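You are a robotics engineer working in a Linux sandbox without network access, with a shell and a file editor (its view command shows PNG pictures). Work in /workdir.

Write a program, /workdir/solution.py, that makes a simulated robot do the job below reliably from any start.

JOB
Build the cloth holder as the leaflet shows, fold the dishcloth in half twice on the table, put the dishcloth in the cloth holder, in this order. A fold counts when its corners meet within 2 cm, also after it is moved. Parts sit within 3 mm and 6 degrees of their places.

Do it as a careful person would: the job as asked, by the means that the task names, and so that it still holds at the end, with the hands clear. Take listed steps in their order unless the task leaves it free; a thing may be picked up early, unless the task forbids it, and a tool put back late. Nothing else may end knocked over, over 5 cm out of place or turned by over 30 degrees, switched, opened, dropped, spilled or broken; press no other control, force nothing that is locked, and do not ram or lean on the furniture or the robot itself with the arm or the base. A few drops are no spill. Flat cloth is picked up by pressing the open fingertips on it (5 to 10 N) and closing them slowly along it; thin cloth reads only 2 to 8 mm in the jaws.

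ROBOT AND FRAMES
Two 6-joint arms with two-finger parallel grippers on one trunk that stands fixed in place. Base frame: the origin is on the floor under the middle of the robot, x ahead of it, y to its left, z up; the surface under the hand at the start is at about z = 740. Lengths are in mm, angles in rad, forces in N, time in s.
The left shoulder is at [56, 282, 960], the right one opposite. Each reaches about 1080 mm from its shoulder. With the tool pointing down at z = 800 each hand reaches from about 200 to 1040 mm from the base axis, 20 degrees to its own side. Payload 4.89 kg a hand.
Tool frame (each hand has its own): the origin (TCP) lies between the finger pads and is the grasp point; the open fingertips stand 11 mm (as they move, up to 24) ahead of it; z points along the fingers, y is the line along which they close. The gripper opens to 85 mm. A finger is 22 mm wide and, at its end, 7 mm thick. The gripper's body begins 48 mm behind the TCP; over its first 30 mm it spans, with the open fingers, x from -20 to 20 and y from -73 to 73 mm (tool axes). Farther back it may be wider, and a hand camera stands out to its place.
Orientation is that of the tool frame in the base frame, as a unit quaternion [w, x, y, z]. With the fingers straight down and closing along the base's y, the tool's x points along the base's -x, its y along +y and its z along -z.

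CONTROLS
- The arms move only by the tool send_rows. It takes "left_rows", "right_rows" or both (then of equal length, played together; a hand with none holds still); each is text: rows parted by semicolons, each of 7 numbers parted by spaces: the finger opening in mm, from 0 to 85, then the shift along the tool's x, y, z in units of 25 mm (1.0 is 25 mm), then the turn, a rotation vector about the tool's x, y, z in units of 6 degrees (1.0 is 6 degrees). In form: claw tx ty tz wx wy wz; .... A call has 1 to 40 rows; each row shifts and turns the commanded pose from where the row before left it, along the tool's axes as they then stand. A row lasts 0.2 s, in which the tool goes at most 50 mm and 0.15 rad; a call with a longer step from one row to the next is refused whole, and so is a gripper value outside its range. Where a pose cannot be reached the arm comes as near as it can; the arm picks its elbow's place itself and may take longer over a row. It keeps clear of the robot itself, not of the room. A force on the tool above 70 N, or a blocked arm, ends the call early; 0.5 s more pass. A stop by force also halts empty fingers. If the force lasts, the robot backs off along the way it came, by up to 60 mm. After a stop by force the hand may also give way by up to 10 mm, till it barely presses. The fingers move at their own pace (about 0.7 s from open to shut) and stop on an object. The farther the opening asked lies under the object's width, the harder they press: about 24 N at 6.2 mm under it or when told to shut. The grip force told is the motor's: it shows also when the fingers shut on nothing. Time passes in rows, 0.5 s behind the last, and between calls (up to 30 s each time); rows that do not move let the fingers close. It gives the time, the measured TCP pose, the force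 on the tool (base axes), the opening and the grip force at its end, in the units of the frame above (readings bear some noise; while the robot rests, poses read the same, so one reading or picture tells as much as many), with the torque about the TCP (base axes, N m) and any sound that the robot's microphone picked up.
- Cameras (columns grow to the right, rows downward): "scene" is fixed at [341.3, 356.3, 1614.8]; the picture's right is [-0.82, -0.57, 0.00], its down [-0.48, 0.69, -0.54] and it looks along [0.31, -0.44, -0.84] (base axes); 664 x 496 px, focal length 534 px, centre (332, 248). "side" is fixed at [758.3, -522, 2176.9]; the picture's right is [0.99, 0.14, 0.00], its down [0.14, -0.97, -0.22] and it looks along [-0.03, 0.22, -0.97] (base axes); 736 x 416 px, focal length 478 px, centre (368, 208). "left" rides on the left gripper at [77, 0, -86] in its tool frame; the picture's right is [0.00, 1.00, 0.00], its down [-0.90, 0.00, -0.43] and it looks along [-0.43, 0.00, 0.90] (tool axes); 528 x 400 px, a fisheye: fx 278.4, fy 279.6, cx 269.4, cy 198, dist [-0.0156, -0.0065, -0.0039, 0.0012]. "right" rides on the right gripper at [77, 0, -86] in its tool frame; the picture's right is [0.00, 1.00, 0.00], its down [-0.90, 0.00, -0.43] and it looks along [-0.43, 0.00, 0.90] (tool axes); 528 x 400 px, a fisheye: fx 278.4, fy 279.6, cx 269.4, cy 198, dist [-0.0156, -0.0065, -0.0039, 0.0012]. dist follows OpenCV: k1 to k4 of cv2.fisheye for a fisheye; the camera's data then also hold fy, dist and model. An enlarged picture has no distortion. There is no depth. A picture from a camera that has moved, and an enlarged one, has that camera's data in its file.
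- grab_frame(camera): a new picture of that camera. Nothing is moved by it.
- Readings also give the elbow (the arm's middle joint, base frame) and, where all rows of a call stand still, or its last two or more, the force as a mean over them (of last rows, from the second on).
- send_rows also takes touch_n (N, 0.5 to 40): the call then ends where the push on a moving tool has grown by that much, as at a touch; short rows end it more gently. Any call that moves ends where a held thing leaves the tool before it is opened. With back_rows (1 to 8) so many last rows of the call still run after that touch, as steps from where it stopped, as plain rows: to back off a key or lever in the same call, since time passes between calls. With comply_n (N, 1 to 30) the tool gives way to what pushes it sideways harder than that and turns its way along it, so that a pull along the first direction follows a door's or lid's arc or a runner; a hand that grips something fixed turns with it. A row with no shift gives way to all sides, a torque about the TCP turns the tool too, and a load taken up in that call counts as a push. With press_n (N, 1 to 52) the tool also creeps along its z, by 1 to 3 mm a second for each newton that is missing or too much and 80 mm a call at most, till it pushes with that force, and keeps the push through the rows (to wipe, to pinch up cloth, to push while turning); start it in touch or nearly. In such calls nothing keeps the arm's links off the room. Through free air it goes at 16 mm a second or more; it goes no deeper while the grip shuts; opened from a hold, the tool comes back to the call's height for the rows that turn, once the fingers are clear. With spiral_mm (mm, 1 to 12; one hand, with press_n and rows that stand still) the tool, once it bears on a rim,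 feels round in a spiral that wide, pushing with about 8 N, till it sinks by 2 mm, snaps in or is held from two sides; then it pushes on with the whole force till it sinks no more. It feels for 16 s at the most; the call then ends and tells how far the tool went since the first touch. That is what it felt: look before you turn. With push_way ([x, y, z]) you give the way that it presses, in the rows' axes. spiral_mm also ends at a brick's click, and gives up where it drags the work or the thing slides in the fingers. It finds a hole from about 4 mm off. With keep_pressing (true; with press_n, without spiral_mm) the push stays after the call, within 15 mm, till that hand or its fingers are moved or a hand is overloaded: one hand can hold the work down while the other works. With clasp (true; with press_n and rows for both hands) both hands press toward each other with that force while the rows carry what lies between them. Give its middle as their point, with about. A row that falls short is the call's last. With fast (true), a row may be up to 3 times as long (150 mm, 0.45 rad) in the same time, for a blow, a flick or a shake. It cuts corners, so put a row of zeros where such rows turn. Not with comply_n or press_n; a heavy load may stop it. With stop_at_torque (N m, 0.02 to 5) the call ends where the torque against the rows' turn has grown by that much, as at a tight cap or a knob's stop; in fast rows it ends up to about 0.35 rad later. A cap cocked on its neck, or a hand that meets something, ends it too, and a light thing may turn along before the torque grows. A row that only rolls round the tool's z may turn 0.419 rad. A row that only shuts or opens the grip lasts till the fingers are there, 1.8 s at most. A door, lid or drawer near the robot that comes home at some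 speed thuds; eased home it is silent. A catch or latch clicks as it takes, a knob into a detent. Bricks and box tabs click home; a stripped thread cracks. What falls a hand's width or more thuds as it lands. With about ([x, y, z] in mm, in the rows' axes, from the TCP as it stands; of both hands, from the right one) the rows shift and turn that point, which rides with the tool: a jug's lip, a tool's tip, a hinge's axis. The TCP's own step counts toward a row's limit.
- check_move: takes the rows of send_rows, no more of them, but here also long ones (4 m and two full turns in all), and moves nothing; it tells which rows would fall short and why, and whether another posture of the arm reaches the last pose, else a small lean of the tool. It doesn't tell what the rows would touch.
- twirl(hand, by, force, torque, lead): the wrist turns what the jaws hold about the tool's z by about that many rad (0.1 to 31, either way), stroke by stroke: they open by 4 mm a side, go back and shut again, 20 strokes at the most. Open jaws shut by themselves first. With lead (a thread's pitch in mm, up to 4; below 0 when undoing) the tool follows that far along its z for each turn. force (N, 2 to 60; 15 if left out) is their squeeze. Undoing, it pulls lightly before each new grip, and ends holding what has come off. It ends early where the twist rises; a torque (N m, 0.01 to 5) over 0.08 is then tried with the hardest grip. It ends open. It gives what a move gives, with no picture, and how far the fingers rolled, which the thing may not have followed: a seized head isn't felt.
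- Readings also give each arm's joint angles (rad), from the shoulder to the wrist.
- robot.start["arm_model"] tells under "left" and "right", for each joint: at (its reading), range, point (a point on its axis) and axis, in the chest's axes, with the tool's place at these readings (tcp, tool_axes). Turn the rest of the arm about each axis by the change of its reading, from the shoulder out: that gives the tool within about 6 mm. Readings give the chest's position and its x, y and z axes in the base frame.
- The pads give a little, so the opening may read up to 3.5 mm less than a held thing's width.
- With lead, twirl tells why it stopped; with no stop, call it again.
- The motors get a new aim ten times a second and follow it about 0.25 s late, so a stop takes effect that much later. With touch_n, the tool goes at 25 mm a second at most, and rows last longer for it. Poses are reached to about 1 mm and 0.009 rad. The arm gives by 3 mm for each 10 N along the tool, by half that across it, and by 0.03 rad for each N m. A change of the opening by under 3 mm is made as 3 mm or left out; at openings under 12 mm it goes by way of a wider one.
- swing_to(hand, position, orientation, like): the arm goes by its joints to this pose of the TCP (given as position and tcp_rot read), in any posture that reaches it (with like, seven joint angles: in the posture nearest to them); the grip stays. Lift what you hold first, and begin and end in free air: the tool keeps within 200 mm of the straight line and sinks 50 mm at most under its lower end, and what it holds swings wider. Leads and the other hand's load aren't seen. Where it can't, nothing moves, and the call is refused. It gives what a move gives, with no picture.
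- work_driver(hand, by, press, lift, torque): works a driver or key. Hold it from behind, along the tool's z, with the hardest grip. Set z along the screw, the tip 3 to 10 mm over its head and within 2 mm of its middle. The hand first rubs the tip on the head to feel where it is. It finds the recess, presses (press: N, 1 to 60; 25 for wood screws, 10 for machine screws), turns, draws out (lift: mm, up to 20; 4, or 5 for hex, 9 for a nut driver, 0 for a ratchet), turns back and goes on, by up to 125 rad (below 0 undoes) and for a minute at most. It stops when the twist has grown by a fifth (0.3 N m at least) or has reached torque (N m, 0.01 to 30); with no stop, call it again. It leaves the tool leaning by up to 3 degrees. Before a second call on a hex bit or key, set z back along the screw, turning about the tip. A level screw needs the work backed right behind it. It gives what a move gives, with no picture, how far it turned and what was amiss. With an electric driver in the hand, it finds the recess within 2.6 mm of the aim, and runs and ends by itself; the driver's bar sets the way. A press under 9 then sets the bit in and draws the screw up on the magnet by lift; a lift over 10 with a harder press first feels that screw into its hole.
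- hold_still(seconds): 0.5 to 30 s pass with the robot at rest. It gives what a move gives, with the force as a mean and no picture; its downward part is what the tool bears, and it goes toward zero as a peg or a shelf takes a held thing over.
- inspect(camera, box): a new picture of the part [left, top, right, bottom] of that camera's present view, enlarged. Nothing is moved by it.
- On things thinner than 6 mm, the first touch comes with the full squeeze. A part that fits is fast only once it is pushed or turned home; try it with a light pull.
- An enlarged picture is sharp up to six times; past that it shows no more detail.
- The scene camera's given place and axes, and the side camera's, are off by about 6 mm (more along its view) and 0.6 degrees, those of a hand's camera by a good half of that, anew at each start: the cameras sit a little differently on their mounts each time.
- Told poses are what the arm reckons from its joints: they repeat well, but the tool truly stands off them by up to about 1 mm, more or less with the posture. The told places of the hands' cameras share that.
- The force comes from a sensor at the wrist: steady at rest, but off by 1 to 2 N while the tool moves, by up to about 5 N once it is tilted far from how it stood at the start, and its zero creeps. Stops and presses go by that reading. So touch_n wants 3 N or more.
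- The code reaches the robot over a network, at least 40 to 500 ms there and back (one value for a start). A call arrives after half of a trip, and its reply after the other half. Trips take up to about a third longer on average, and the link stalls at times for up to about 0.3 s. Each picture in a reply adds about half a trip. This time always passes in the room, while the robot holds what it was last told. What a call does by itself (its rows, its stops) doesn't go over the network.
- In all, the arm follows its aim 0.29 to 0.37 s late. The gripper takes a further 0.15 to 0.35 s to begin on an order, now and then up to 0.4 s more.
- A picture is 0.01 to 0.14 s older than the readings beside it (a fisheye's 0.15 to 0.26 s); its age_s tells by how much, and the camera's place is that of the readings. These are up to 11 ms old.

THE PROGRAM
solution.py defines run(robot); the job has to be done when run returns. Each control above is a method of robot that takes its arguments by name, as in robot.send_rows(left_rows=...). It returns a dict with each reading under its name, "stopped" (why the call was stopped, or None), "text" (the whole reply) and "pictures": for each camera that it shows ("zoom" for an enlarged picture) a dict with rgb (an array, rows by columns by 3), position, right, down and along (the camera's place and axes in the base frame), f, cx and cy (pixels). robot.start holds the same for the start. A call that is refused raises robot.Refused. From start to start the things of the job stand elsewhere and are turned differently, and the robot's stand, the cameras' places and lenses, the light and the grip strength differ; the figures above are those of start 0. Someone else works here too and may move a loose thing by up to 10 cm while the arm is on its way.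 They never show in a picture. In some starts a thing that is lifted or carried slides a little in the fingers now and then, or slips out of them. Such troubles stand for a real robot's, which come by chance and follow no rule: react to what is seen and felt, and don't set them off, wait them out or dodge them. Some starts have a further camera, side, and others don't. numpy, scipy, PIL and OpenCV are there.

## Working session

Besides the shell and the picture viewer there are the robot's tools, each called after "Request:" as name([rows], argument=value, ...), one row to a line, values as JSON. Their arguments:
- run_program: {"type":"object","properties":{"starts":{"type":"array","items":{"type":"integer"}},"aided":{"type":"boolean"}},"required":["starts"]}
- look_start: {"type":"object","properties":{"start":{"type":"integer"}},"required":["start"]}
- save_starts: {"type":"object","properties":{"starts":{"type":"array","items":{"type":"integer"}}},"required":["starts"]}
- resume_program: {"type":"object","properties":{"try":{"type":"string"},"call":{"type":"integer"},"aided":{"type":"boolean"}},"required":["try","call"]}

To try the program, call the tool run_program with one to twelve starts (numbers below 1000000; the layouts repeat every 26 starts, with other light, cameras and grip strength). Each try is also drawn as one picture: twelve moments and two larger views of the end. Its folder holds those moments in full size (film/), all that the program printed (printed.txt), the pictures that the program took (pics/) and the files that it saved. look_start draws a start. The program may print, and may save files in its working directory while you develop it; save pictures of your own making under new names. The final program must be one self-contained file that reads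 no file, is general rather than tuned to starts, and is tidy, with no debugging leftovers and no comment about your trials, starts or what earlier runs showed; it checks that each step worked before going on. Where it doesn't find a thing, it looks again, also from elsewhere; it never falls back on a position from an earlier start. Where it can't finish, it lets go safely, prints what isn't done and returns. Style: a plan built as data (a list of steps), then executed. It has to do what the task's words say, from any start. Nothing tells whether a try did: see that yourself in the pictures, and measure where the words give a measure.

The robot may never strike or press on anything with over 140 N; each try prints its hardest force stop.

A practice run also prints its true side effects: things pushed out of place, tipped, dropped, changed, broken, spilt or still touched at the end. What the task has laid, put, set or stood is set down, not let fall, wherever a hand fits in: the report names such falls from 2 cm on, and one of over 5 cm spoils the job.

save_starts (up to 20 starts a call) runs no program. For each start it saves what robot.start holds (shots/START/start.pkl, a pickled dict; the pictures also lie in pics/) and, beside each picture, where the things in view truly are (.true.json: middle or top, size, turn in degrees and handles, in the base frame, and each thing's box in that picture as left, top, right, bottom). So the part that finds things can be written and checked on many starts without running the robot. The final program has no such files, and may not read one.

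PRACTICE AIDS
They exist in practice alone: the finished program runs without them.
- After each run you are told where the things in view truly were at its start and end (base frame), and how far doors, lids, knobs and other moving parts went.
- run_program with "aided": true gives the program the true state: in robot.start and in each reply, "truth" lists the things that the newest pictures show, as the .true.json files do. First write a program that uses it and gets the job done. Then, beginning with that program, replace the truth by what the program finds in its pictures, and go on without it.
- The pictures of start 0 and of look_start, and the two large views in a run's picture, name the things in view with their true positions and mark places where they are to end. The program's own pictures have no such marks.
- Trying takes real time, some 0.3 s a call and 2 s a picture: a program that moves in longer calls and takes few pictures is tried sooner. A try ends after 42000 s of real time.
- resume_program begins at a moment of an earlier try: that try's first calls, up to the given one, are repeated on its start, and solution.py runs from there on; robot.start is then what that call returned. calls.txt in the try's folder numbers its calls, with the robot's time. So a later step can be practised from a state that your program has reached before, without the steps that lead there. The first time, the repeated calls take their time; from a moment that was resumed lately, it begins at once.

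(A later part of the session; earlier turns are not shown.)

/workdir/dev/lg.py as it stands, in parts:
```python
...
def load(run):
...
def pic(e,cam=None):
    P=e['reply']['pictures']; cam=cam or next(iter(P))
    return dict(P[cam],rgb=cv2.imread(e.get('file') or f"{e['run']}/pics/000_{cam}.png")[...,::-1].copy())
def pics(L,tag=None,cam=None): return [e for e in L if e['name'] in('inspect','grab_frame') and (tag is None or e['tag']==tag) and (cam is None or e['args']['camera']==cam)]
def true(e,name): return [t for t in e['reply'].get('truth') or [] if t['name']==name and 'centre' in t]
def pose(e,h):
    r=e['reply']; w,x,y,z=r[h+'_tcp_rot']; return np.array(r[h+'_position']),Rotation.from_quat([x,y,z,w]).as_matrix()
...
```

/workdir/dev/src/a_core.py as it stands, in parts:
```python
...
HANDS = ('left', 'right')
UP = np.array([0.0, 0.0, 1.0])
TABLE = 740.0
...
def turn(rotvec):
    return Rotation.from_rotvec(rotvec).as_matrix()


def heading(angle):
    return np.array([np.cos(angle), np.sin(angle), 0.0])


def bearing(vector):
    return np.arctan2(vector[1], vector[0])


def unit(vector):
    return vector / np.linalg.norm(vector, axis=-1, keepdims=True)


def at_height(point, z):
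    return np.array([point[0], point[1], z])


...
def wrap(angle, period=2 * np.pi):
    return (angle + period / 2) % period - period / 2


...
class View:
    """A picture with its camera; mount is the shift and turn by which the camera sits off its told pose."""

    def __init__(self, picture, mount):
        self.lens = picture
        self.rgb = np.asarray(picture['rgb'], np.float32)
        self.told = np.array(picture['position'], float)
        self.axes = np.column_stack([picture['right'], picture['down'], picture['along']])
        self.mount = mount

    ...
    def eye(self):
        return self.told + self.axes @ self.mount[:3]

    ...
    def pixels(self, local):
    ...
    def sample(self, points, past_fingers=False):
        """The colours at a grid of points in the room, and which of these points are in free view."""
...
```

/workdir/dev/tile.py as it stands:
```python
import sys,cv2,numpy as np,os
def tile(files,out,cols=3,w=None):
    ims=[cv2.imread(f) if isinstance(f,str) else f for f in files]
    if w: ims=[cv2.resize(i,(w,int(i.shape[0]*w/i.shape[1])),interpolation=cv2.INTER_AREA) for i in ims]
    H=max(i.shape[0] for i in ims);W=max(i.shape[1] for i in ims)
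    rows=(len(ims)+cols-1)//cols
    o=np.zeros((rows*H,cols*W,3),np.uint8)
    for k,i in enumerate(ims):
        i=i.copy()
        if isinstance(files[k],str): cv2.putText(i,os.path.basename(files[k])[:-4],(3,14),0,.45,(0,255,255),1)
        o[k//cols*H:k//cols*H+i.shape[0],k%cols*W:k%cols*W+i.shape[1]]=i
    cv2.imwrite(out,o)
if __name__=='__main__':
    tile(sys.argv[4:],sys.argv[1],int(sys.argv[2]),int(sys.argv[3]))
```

View /workdir/view/a.png

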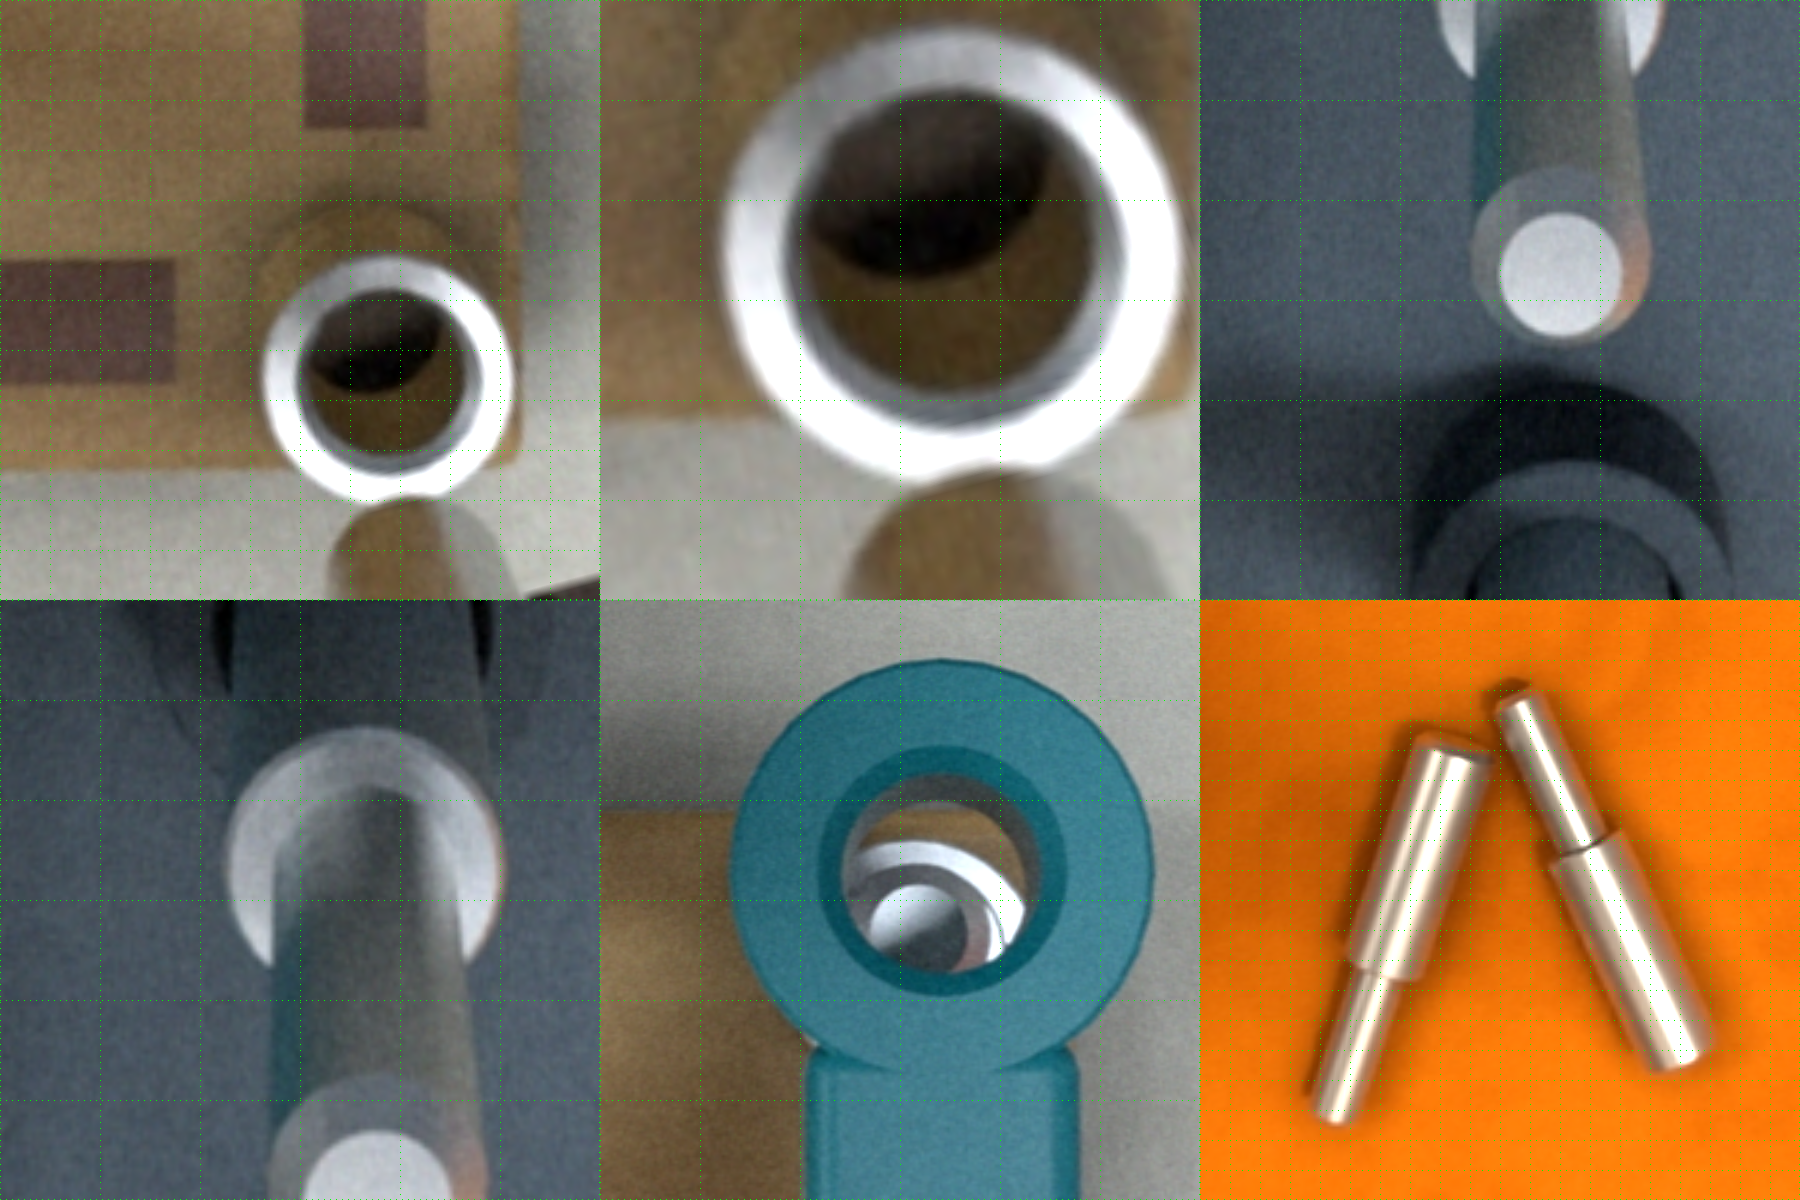

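```bash
cd /workdir && cat > dev/src/b_vision.py <<'E'


# ---------------------------------------------------------------- the parts

BASE_HALF = 120.0
FLOOR = TABLE + 14          # the top of the holder's base
SOCKET = 104.0              # from the base's middle lines to its sockets
SOCKET_DEPTH = 14.0
POST_LENGTH = 68.0
POST_THICK = 40.0           # length of a post's thick end, on which the rails rest
BAR = 14.0                  # width and height of a rail, and a post's diameter
BOARD = TABLE + 10          # the top of the board that the parts come on
CLOTH_TOP = TABLE + 5
CLOTH_SIDE = 302.0
HEM = 5.0

LIGHT = (0.33, 0.33, 0.33)
TEAL = (-1.0, 0.5, 0.5)
STRIPE = (0.0, -1.0, 0.7)
ANY = (0.0, 0.0, 0.0)


def arc(middle, radius, tint, count, start=0.0, sweep=2 * np.pi):
    """Edge points along a level circle; each row holds a place, its normal and the tint that falls along it."""
    angles = start + sweep * (np.arange(count) + 0.5) / count
    normals = np.column_stack([np.cos(angles), np.sin(angles), 0 * angles])
    return np.hstack([middle + abs(radius) * normals, np.sign(radius) * normals, np.tile(tint, (count, 1))])


def segment(start, end, normal, tint, count):
    return np.hstack([np.linspace(start, end, count), np.tile([*normal, *tint], (count, 1))])


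def base_edges(eye):
    """The stripes and socket rims; the origin is the middle of the floor and x points to the back side."""
    edges = []
    for out, along in ((heading(a), heading(a + np.pi / 2)) for a in (-np.pi / 2, 0, np.pi / 2)):
        for sign in (-1, 1):
            side, end = (SOCKET + 6 * sign) * out, SOCKET * out + 86 * sign * along
            edges.append(segment(side - 80 * along, side + 80 * along, sign * out, STRIPE, 20))
            edges.append(segment(end - 3 * out, end + 3 * out, sign * along, STRIPE, 3))
    for x, y in ((1, 1), (1, -1), (-1, 1), (-1, -1)):
        edges += [arc((SOCKET * x, SOCKET * y, SOCKET_DEPTH), radius, LIGHT, 12) for radius in (11.2, -8.45)]
    return np.vstack(edges)


def rail_edges(eye):
    """A rail's outline as seen from the eye; the origin is the middle of its top and x runs along it."""
    edges = []
    for sign in (-1, 1):
        edges.append(segment((-90, 7 * sign, -1), (90, 7 * sign, -1), (0, sign, 0), TEAL, 24))
        edges.append(arc((SOCKET * sign, 0, -0.2), 10.5, TEAL, 20, np.arccos(sign) - 2.2, 4.4))
    edges = np.vstack(edges)
    facing = np.sum((eye - edges[:, :3]) * edges[:, 3:6], axis=1) > 0
    edges[facing, 2] = -BAR - edges[facing, 2]
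    return np.vstack([edges] + [arc((SOCKET * sign, 0, 0), -6.2, LIGHT, 10) for sign in (-1, 1)])


def post_edges(eye):
    """A post's outline as seen from the eye; the origin is its thick end and z runs along it."""
    front = bearing(eye)
    edges = []
    for side in (heading(front + np.pi / 2), heading(front - np.pi / 2)):
        edges.append(segment(4.5 * side + 46 * UP, 4.5 * side + 65 * UP, side, ANY, 5))
        edges.append(segment(7 * side + 14 * UP, 7 * side + 38 * UP, side, ANY, 4))
    edges.append(arc(POST_LENGTH * UP, 3.0, LIGHT, 14))
    edges.append(arc(POST_THICK * UP, 6.8, LIGHT, 16, front - 2.2, 4.4))
    return np.vstack(edges)


def lying_post_edges(eye):
    """The outline of a lying post from above; the origin is its thick end and x runs along it."""
    edges = [segment((0.8, -4, 3), (0.8, 4, 3), (-1, 0, 0), ANY, 4),
             segment((67.2, -2, 2), (67.2, 2, 2), (1, 0, 0), ANY, 3)]
    across = unit(np.cross(eye, (1, 0, 0)))
    for side in (across, -across):
        edges.append(segment(6.5 * side + (3, 0, 0), 6.5 * side + (38, 0, 0), side, ANY, 10))
        edges.append(segment(4.2 * side + (43, 0, 0), 4.2 * side + (65, 0, 0), side, ANY, 8))
    return np.vstack(edges)


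class Part:
    """A rigid part's pose; play is how far a fit may shift and turn it along and about its own axes."""

    def __init__(self, edges, position, axes, play):
        self.edges, self.position, self.axes, self.play = edges, np.array(position, float), axes, np.array(play)
        self.support = 0.0

    def at(self, x, y=0.0, z=0.0):
        return self.position + self.axes @ (x, y, z)

    @property
    def yaw(self):
        return bearing(self.axes[:, 0])

    def nudged(self, change):
        change = change * self.play
        return self.position + self.axes @ change[:3], self.axes @ turn(change[3:])


def base_part(position, yaw):
    return Part(base_edges, at_height(position, FLOOR), turn(yaw * UP), (20, 20, 0, 0, 0, 0.2))


def rail_part(position, axes):
    return Part(rail_edges, position, axes, (20, 20, 8, 0, 0.1, 0.2))


def post_part(position, height_play=0):
    return Part(post_edges, position, np.eye(3), (20, 20, height_play, 0, 0, 0))


def lying_post_part(position, yaw):
    return Part(lying_post_edges, position, turn(yaw * UP), (20, 20, 3, 0, 0, 0.3))


# ---------------------------------------------------------------- fitting parts to edges

def falls(profiles, tints):
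    """How steeply each colour profile loses its tint or, without a tint, changes at all."""
    slopes = -np.gradient(cv2.GaussianBlur(profiles, (9, 1), 1.5), axis=1)
    return np.where(tints.any(axis=1)[:, None], np.einsum('nkc,nc->nk', slopes, tints),
                    np.linalg.norm(slopes, axis=2) / np.sqrt(3))


class Trace:
    """The edges that one view shows near a part's outline."""

    def __init__(self, part, view, reach):
        edges = part.edges((view.eye - part.position) @ part.axes)
        points, normals = part.position + edges[:, :3] @ part.axes.T, edges[:, 3:6] @ part.axes.T
        offsets = np.linspace(-reach, reach, 31)
        profiles, seen = view.sample(points[:, None] + normals[:, None] * offsets[:, None])
        slopes = falls(profiles, edges[:, 6:])
        peaks = slopes.argmax(axis=1)
        crest = np.maximum(slopes - 0.5 * slopes.max(axis=1, keepdims=True), 1e-9)
        close = np.abs(np.arange(31) - peaks[:, None]) <= 6
        found = points + normals * np.average(np.tile(offsets, (len(edges), 1)), 1, crest * close)[:, None]
        contrast = np.sum(slopes * close, axis=1)
        keep = seen.all(axis=1) & (contrast > 6) & (peaks > 1) & (peaks < 29)
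        self.view, self.model, self.in_view = view, edges[keep, :3], seen.all(axis=1).sum()
        self.weights = np.sqrt(np.minimum(contrast[keep] / 30, 1))
        level = np.abs(edges[:, 5:6]) < 1e-6
        tangents = np.where(level, np.cross(part.axes[:, 2], normals), part.axes[:, 0])
        self.planes = unit(np.cross(view.local(found), view.local(found + tangents)))[keep]

    def misses(self, position, axes, mount=None):
        """By how many mm the outline misses the traced edges with the part at a pose."""
        return np.sum(self.view.local(position + self.model @ axes.T, mount) * self.planes, axis=1)


def fit(parts, views, reaches=(5, 3, 2), mount=None):
    """Moves parts onto the edges in the views; given a camera's mount, it corrects that as well."""
    mount_play = np.array([3, 3, 4, 0.006, 0.006, 0.006])
    for reach in reaches:
        traces = [[Trace(part, view, reach) for view in views] for part in parts]

        def misses(values):
            values = values.reshape(-1, 6)
            errors = np.concatenate([
                trace.misses(*part.nudged(change), values[-1] * mount_play if trace.view.mount is mount else None)
                * trace.weights for part, change, own in zip(parts, values, traces) for trace in own])
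            tolerance = reach / 8
            return np.append(errors / (1 + (errors / tolerance) ** 2) ** 0.35, 0.3 * values)

        start = np.append(np.zeros(6 * len(parts)), [] if mount is None else mount / mount_play)
        best = least_squares(misses, start, max_nfev=30).x.reshape(-1, 6)
        if mount is not None:
            mount[:] = best[-1] * mount_play
        for part, change, own in zip(parts, best, traces):
            part.position, part.axes = part.nudged(change)
            hits = sum(np.sum(np.abs(trace.misses(part.position, part.axes)) < 0.6) for trace in own)
            part.support = hits / max(sum(trace.in_view for trace in own), 30)


# ---------------------------------------------------------------- finding things by their colours

class Map:
    """What some views show of a level plane, on a grid whose rows run along x and columns along y."""

    def __init__(self, views, middle, half, grain):
        self.grain = grain
        self.corner = np.array(middle) - (*np.broadcast_to(half, 2), 0)
        rows, columns = np.indices(np.int32(2 * np.broadcast_to(half, 2) / grain))
        self.points = self.place(rows, columns)
        self.rgb, self.seen = np.zeros(self.points.shape, np.float32), np.zeros(rows.shape, bool)
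        nearest = np.full(rows.shape, np.inf)
        for view in views:
            rgb, seen = view.sample(self.points)
            distance = np.linalg.norm(self.points - view.eye, axis=2)
            use = seen & (distance < nearest)
            self.rgb[use], self.seen[use], nearest[use] = rgb[use], True, distance[use]
        logs = np.log(cv2.GaussianBlur(self.rgb, (0, 0), 0.6) + 12)
        red, yellow = logs[..., 0] - logs[..., 1], logs[..., 1] - logs[..., 2]
        self.dark = self.rgb.max(axis=2) < 40
        self.cloth = (red > 0.3) & (yellow > 0.65)
        self.wood = (red > 0.06) & (red < 0.32) & (yellow > 0.14) & (yellow < 0.5)
        self.stripe = (red > 0.09) & (red < 0.4) & (yellow < 0.7 * red)
        self.rail = red < -0.3

    def place(self, row, column):
        return self.corner + self.grain * np.stack([row, column, 0 * row], axis=-1)

    def matches(self, image, pattern, size, angles):
        """For each cell, the best match of a pattern(along, across) over some angles, and that angle."""
        x, y = self.grain * (np.indices((2 * int(size / self.grain) + 1,) * 2) - int(size / self.grain))
        scores = np.array([cv2.filter2D(np.float32(image), -1, np.float32(pattern(
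            x * np.cos(a) + y * np.sin(a), y * np.cos(a) - x * np.sin(a))), borderType=cv2.BORDER_CONSTANT)
            for a in angles]) * self.grain ** 2
        return scores.max(axis=0), angles[scores.argmax(axis=0)]


def best_cell(scores):
    return np.unravel_index(scores.argmax(), scores.shape)


def table_white(view):
    """The colour that a camera gives to the bare table."""
    top = Map([view], at_height(view.eye + (100, 0, 0), TABLE), (200, 600), 5)
    colours = top.rgb[top.seen & ~top.dark]
    greys = colours[np.ptp(np.log(colours + 12), axis=1) < 0.36]
    return np.median(greys[greys[:, 1] >= np.median(greys[:, 1])], axis=0)


def find_base(views, middle, half):
    top = Map(views, at_height(middle, FLOOR), half, 3)
    evidence = np.where(top.wood | top.stripe, 1, np.where(top.cloth | top.dark, 0, -1))
    scores, angles = top.matches(evidence, lambda u, v: np.maximum(abs(u), abs(v)) < BASE_HALF,
                                 175, np.radians(np.arange(-45, 45, 1.5)))
    cell = best_cell(scores)
    if scores[cell] < BASE_HALF ** 2:
        return None
    bases = [base_part(top.points[cell], angles[cell] + quarter * np.pi / 2) for quarter in (0, 1, -1, 2)]
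    for base in bases:
        fit([base], views, (7, 4, 2.5))
    base = max(bases, key=lambda base: base.support + 0.04 * np.cos(base.yaw))
    return base if base.support > 0.25 else None


def find_rails(views, middle, half):
    top = Map(views, middle, half, 2)
    left_over, rails = top.rail.copy(), []
    for _ in range(3):
        scores, angles = top.matches(left_over, lambda u, v: (abs(u) < 114) * np.clip(8 - abs(v), 0, 2) / 2,
                                     118, np.radians(np.arange(-90, 90, 2)))
        cell = best_cell(cv2.GaussianBlur(scores, (0, 0), 1))
        if scores[cell] < 110 * BAR:
            break
        rail = rail_part(top.points[cell], turn(angles[cell] * UP))
        local = (top.points - rail.position) @ rail.axes
        left_over &= (abs(local[..., 0]) > 122) | (abs(local[..., 1]) > 10)
        rails.append(rail)
    return rails
E
python3 - <<'E'
s=open('/workdir/dev/src/a_core.py').read()
s=s.replace('''    def __init__(self, picture, mount):
        self.lens = picture
        self.rgb = np.asarray(picture['rgb'], np.float32)
''','''    def __init__(self, picture, mount, white=128):
        self.lens = picture
        self.rgb = np.float32(np.asarray(picture['rgb']) / white * 128)
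''')
open('/workdir/dev/src/a_core.py','w').write(s)
E
cat > dev/v.py <<'E'
import sys,glob; sys.path.insert(0,'/workdir/dev')
from lg import *
from tile import tile
for f in sorted(glob.glob('/workdir/dev/src/*.py')): exec(compile(open(f).read(),f,'exec'))
import time
def draw(v,parts,k=2):
    im=cv2.resize(np.clip(v.rgb,0,255).astype(np.uint8)[...,::-1],None,fx=k,fy=k)
    for p in parts:
        e=p.edges((v.eye-p.position)@p.axes); u,w=v.pixels(v.local(p.position+e[:,:3]@p.axes.T))
        for a,b in zip(u,w):
            if abs(a)<5000 and abs(b)<5000: cv2.circle(im,(int(a*k),int(b*k)),1,(0,0,255),-1)
    return im
def nearest(e,name,P): return min(true(e,name),key=lambda t:np.linalg.norm(t['centre']-P))
E
cat > dev/t1.py <<'E'
from v import *
cal={}
for s in (26,35,40,45,49,33,43,44):
    L=load(f'017_start{s}'); t0=time.time()
    M={h:np.zeros(6) for h in HANDS}; O={h:pics(L,'over',h)[0] for h in HANDS}
    W={h:table_white(View(pic(O[h]),M[h])) for h in HANDS}
    V=lambda e:View(pic(e),M[e['args']['camera']],W[e['args']['camera']])
    b=find_base([V(O['left'])],(750,150,0),(350,400)); t=true(O['left'],'cloth holder')[0]
    print(s,W['left'],W['right'],'base',b.position-t['centre'],round(np.degrees(b.yaw)-90-t['yaw'],1),round(b.support,2),end=' ')
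    fit([b],[V(e) for e in pics(L,'calib','left')],(7,5,3,2),M['left']); print('cal',b.position-t['centre'],round(np.degrees(b.yaw)-90-t['yaw'],1),round(b.support,2),M['left']*[1,1,1,57,57,57])
    R=find_rails([V(O['right'])],(750,-400,760),(350,400)); vs=[V(e) for e in pics(L,'calib','right')]
    fit(R,vs,(9,7,5,3,2),M['right']); print('   ',M['right']*[1,1,1,57,57,57],end=' ')
    for r in R:
        t=nearest(O['right'],'holder rail',r.position); print(r.at(0,0,-7)-t['centre'],round(wrap(np.degrees(r.yaw)-90-t['yaw'],180),1),round(np.degrees(r.axes[2,0]),1),t['tilt'],round(r.support,2),end=' | ')
    print(round(time.time()-t0,1)); cal[s]=(M,W)
pickle.dump(cal,open('/workdir/dev/cal.pkl','wb'))
E
cd dev && python3 t1.py
```

```text
26 [134.4 129.5 115. ] [142.  132.4 116. ] base [-2.9 -2.2  0. ] -0.7 0.29 cal [0.  0.5 0. ] -0.5 0.52 [ 0.7  0.7  2.6 -0.1  0.2  0.1]
    [ 0.5  1.  -4.8  0.2 -0.3 -0. ] [ 0.1  0.4 -1.5] -0.3 0.1 0 0.67 | [ 0.5  0.4 -1.6] -0.3 0.1 0 0.54 | [-1.7  0.7 -2.5] -0.2 -3.4 5 0.73 | 4.2
35 [158.9 147.7 131.2] [159.5 150.  131.9] base [ 0.7 -4.7  0. ] 89.7 0.35 cal [ 0.8 -0.3  0. ] 89.9 0.7 [ 0.4  0.1 -4.3  0.   0.2 -0.1]
    [ 2.8  1.4  5.  -0.   0.3 -0. ] [0.3 0.  2.2] -0.2 -0.1 0 0.77 | [-0.5 -1.   0.6] 0.4 -4.5 11 0.59 | [15.6 -0.1  2.6] -0.2 0.4 0 0.33 | 4.8
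40 [140.1 134.  115.7] [123.7 117.2 101.4] base [ 1.3 -2.8  0. ] -0.8 0.42 cal [-1.1 -0.3  0. ] -0.3 0.83 [-1.4 -2.8 -0.8 -0.1  0.3 -0.1]
    [-0.8 -3.1  4.9  0.1 -0.1  0.2] [-0.6  0.1 -0.6] 0.1 -0.1 0 0.69 | [-0.7  0.1 -0.7] 0.0 -0.0 0 0.64 | [-0.7 -0.2 -0.5] -0.3 -2.6 6 0.72 | 4.3
45 [144.2 132.9 113. ] [147.9 133.  109.4] base [2.7 0.3 0. ] 0.3 0.61 cal [0.7 0.8 0. ] 0.7 0.79 [ 0.3 -0.2 -0.8  0.3  0.1 -0.5]
    [ 0.8 -0.1 -4.5 -0.3 -0.   0.3] [ 0.4 -0.7 -1.4] -0.2 0.2 0 0.73 | [-0.3 -0.8 -2.1] -0.5 -2.6 5 0.75 | [ 0.5  0.  -6. ] 0.0 7.2 5 0.65 | 3.8
49 [146.6 139.2 117.1] [142.  135.5 114.4] base [-0.6 -3.   0. ] -0.0 0.36 cal [-0.1  0.   0. ] 0.3 0.59 [ 1.8  1.2  2.9  0.3  0.4 -0.3]
    [-0.8  2.8 -0.5  0.1  0.1 -0.4] [-1.1  0.6  1.9] 0.5 0.0 0 0.55 | [-0.5  0.6  2.1] 0.6 -0.1 0 0.69 | [ 0.6 -0.3  1.7] 0.9 -0.6 0 0.57 | 3.0
33 [153.8 143.8 130.7] [160.3 159.3 147.2] base [ 1.8  1.  -1. ] -0.6 0.63 cal [ 0.2  0.6 -1. ] -0.9 0.81 [ 2.1 -2.3 -0.3 -0.2 -0.5  0.1]
    [-1.1  1.4 -1.1  0.1 -0.2  0.2] [0.3 0.3 1.5] -0.1 -0.0 0 0.79 | [0.5 0.3 1.3] 0.1 0.1 0 0.81 | [-0.6 -0.2  1.3] 0.0 -3.3 4 0.78 | 3.8
43 [124.6 136.7 130.9] [119.5 117.5 107. ] base [-5.1 -5.4  0. ] 0.0 0.28 cal [-0.3 -1.6  0. ] 0.5 0.88 [ 1.5  2.8 -6.7 -0.1  0.2 -0.2]
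    [ 0.7 -1.3 -2.1 -0.2  0.2 -0.2] [-0.2  0.4 -0.1] 0.4 -0.0 0 0.68 | [ 0.2  0.2 -0.2] 0.3 0.1 0 0.63 | [ 0.6 -0.1 -0.3] 0.5 -3.1 4 0.77 | 3.2
44 [139.5 145.9 133.8] [139.6 131.5 114.1] base [ 0.5 -3.4 -1. ] 89.9 0.38 cal [ 0.1 -0.1 -1. ] 89.8 0.61 [-0.2  0.1 -4.6  0.1  0.1  0.1]
    [-0.9  1.2 -4.6 -0.1  0.  -0.2] [-0.7 -0.6 -0.8] 0.4 0.1 0 0.66 | [-0.3 -0.6 -0.7] 0.4 0.0 0 0.62 | [ 0.6 -0.6 -0.4] -0.0 -0.2 0 0.56 | 3.3
```

```bash
cd /workdir/dev && cat > t2.py <<'E'
from v import *
cal=pickle.load(open('cal.pkl','rb')); ims=[]
np.set_printoptions(precision=2)
for s in (40,43):
    L=load(f'017_start{s}'); M,W=cal[s]
    V=lambda e:View(pic(e),M[e['args']['camera']],W[e['args']['camera']])
    O={h:pics(L,'over',h)[0] for h in HANDS}
    b=find_base([V(O['left'])],(750,150,0),(350,400)); vs=[V(e) for e in pics(L,'calib','left')]; fit([b],vs)
    for v in vs:
        t=Trace(b,v,2); m=t.misses(b.position,b.axes); print(s,t.in_view,len(m),np.percentile(abs(m),[50,90]),end=' ')
        c=base_part(b.position,b.yaw); fit([c],[v]); t=Trace(c,v,2); m=t.misses(c.position,c.axes); print(c.position-b.position,np.degrees(c.yaw-b.yaw).round(2),np.percentile(abs(m),[50,90]))
    ims.append(draw(vs[1],[b]))
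    R=find_rails([V(O['right'])],(750,-400,760),(350,400)); vs=[V(e) for e in pics(L,'calib','right')]; fit(R,vs,(7,5,3,2))
    for v in vs:
        t=Trace(R[0],v,2); m=t.misses(R[0].position,R[0].axes); print(s,t.in_view,len(m),np.percentile(abs(m),[50,90]))
    ims.append(draw(vs[1],R))
tile(ims,'../view/a.png',2,900)
E
python3 t2.py
```

```text
40 234 234 [0.21 0.86] [-0.01 -0.02  0.  ] -0.02 [0.2  0.83]
40 224 218 [0.21 0.92] [0.01 0.02 0.  ] -0.03 [0.21 0.96]
40 234 230 [0.17 0.83] [0.05 0.02 0.  ] 0.06 [0.16 0.77]
40 108 105 [0.34 1.27]
40 108 76 [0.17 0.84]
40 108 108 [0.24 1.13]
43 234 234 [0.12 0.46] [ 0.02 -0.01  0.  ] -0.0 [0.12 0.42]
43 234 233 [0.12 0.78] [-0.01  0.02  0.  ] -0.05 [0.11 0.79]
43 234 227 [0.1  0.65] [0.01 0.02 0.  ] 0.03 [0.08 0.73]
43 108 108 [0.42 1.12]
43 108 108 [0.3  0.92]
43 108 108 [0.31 1.25]
```

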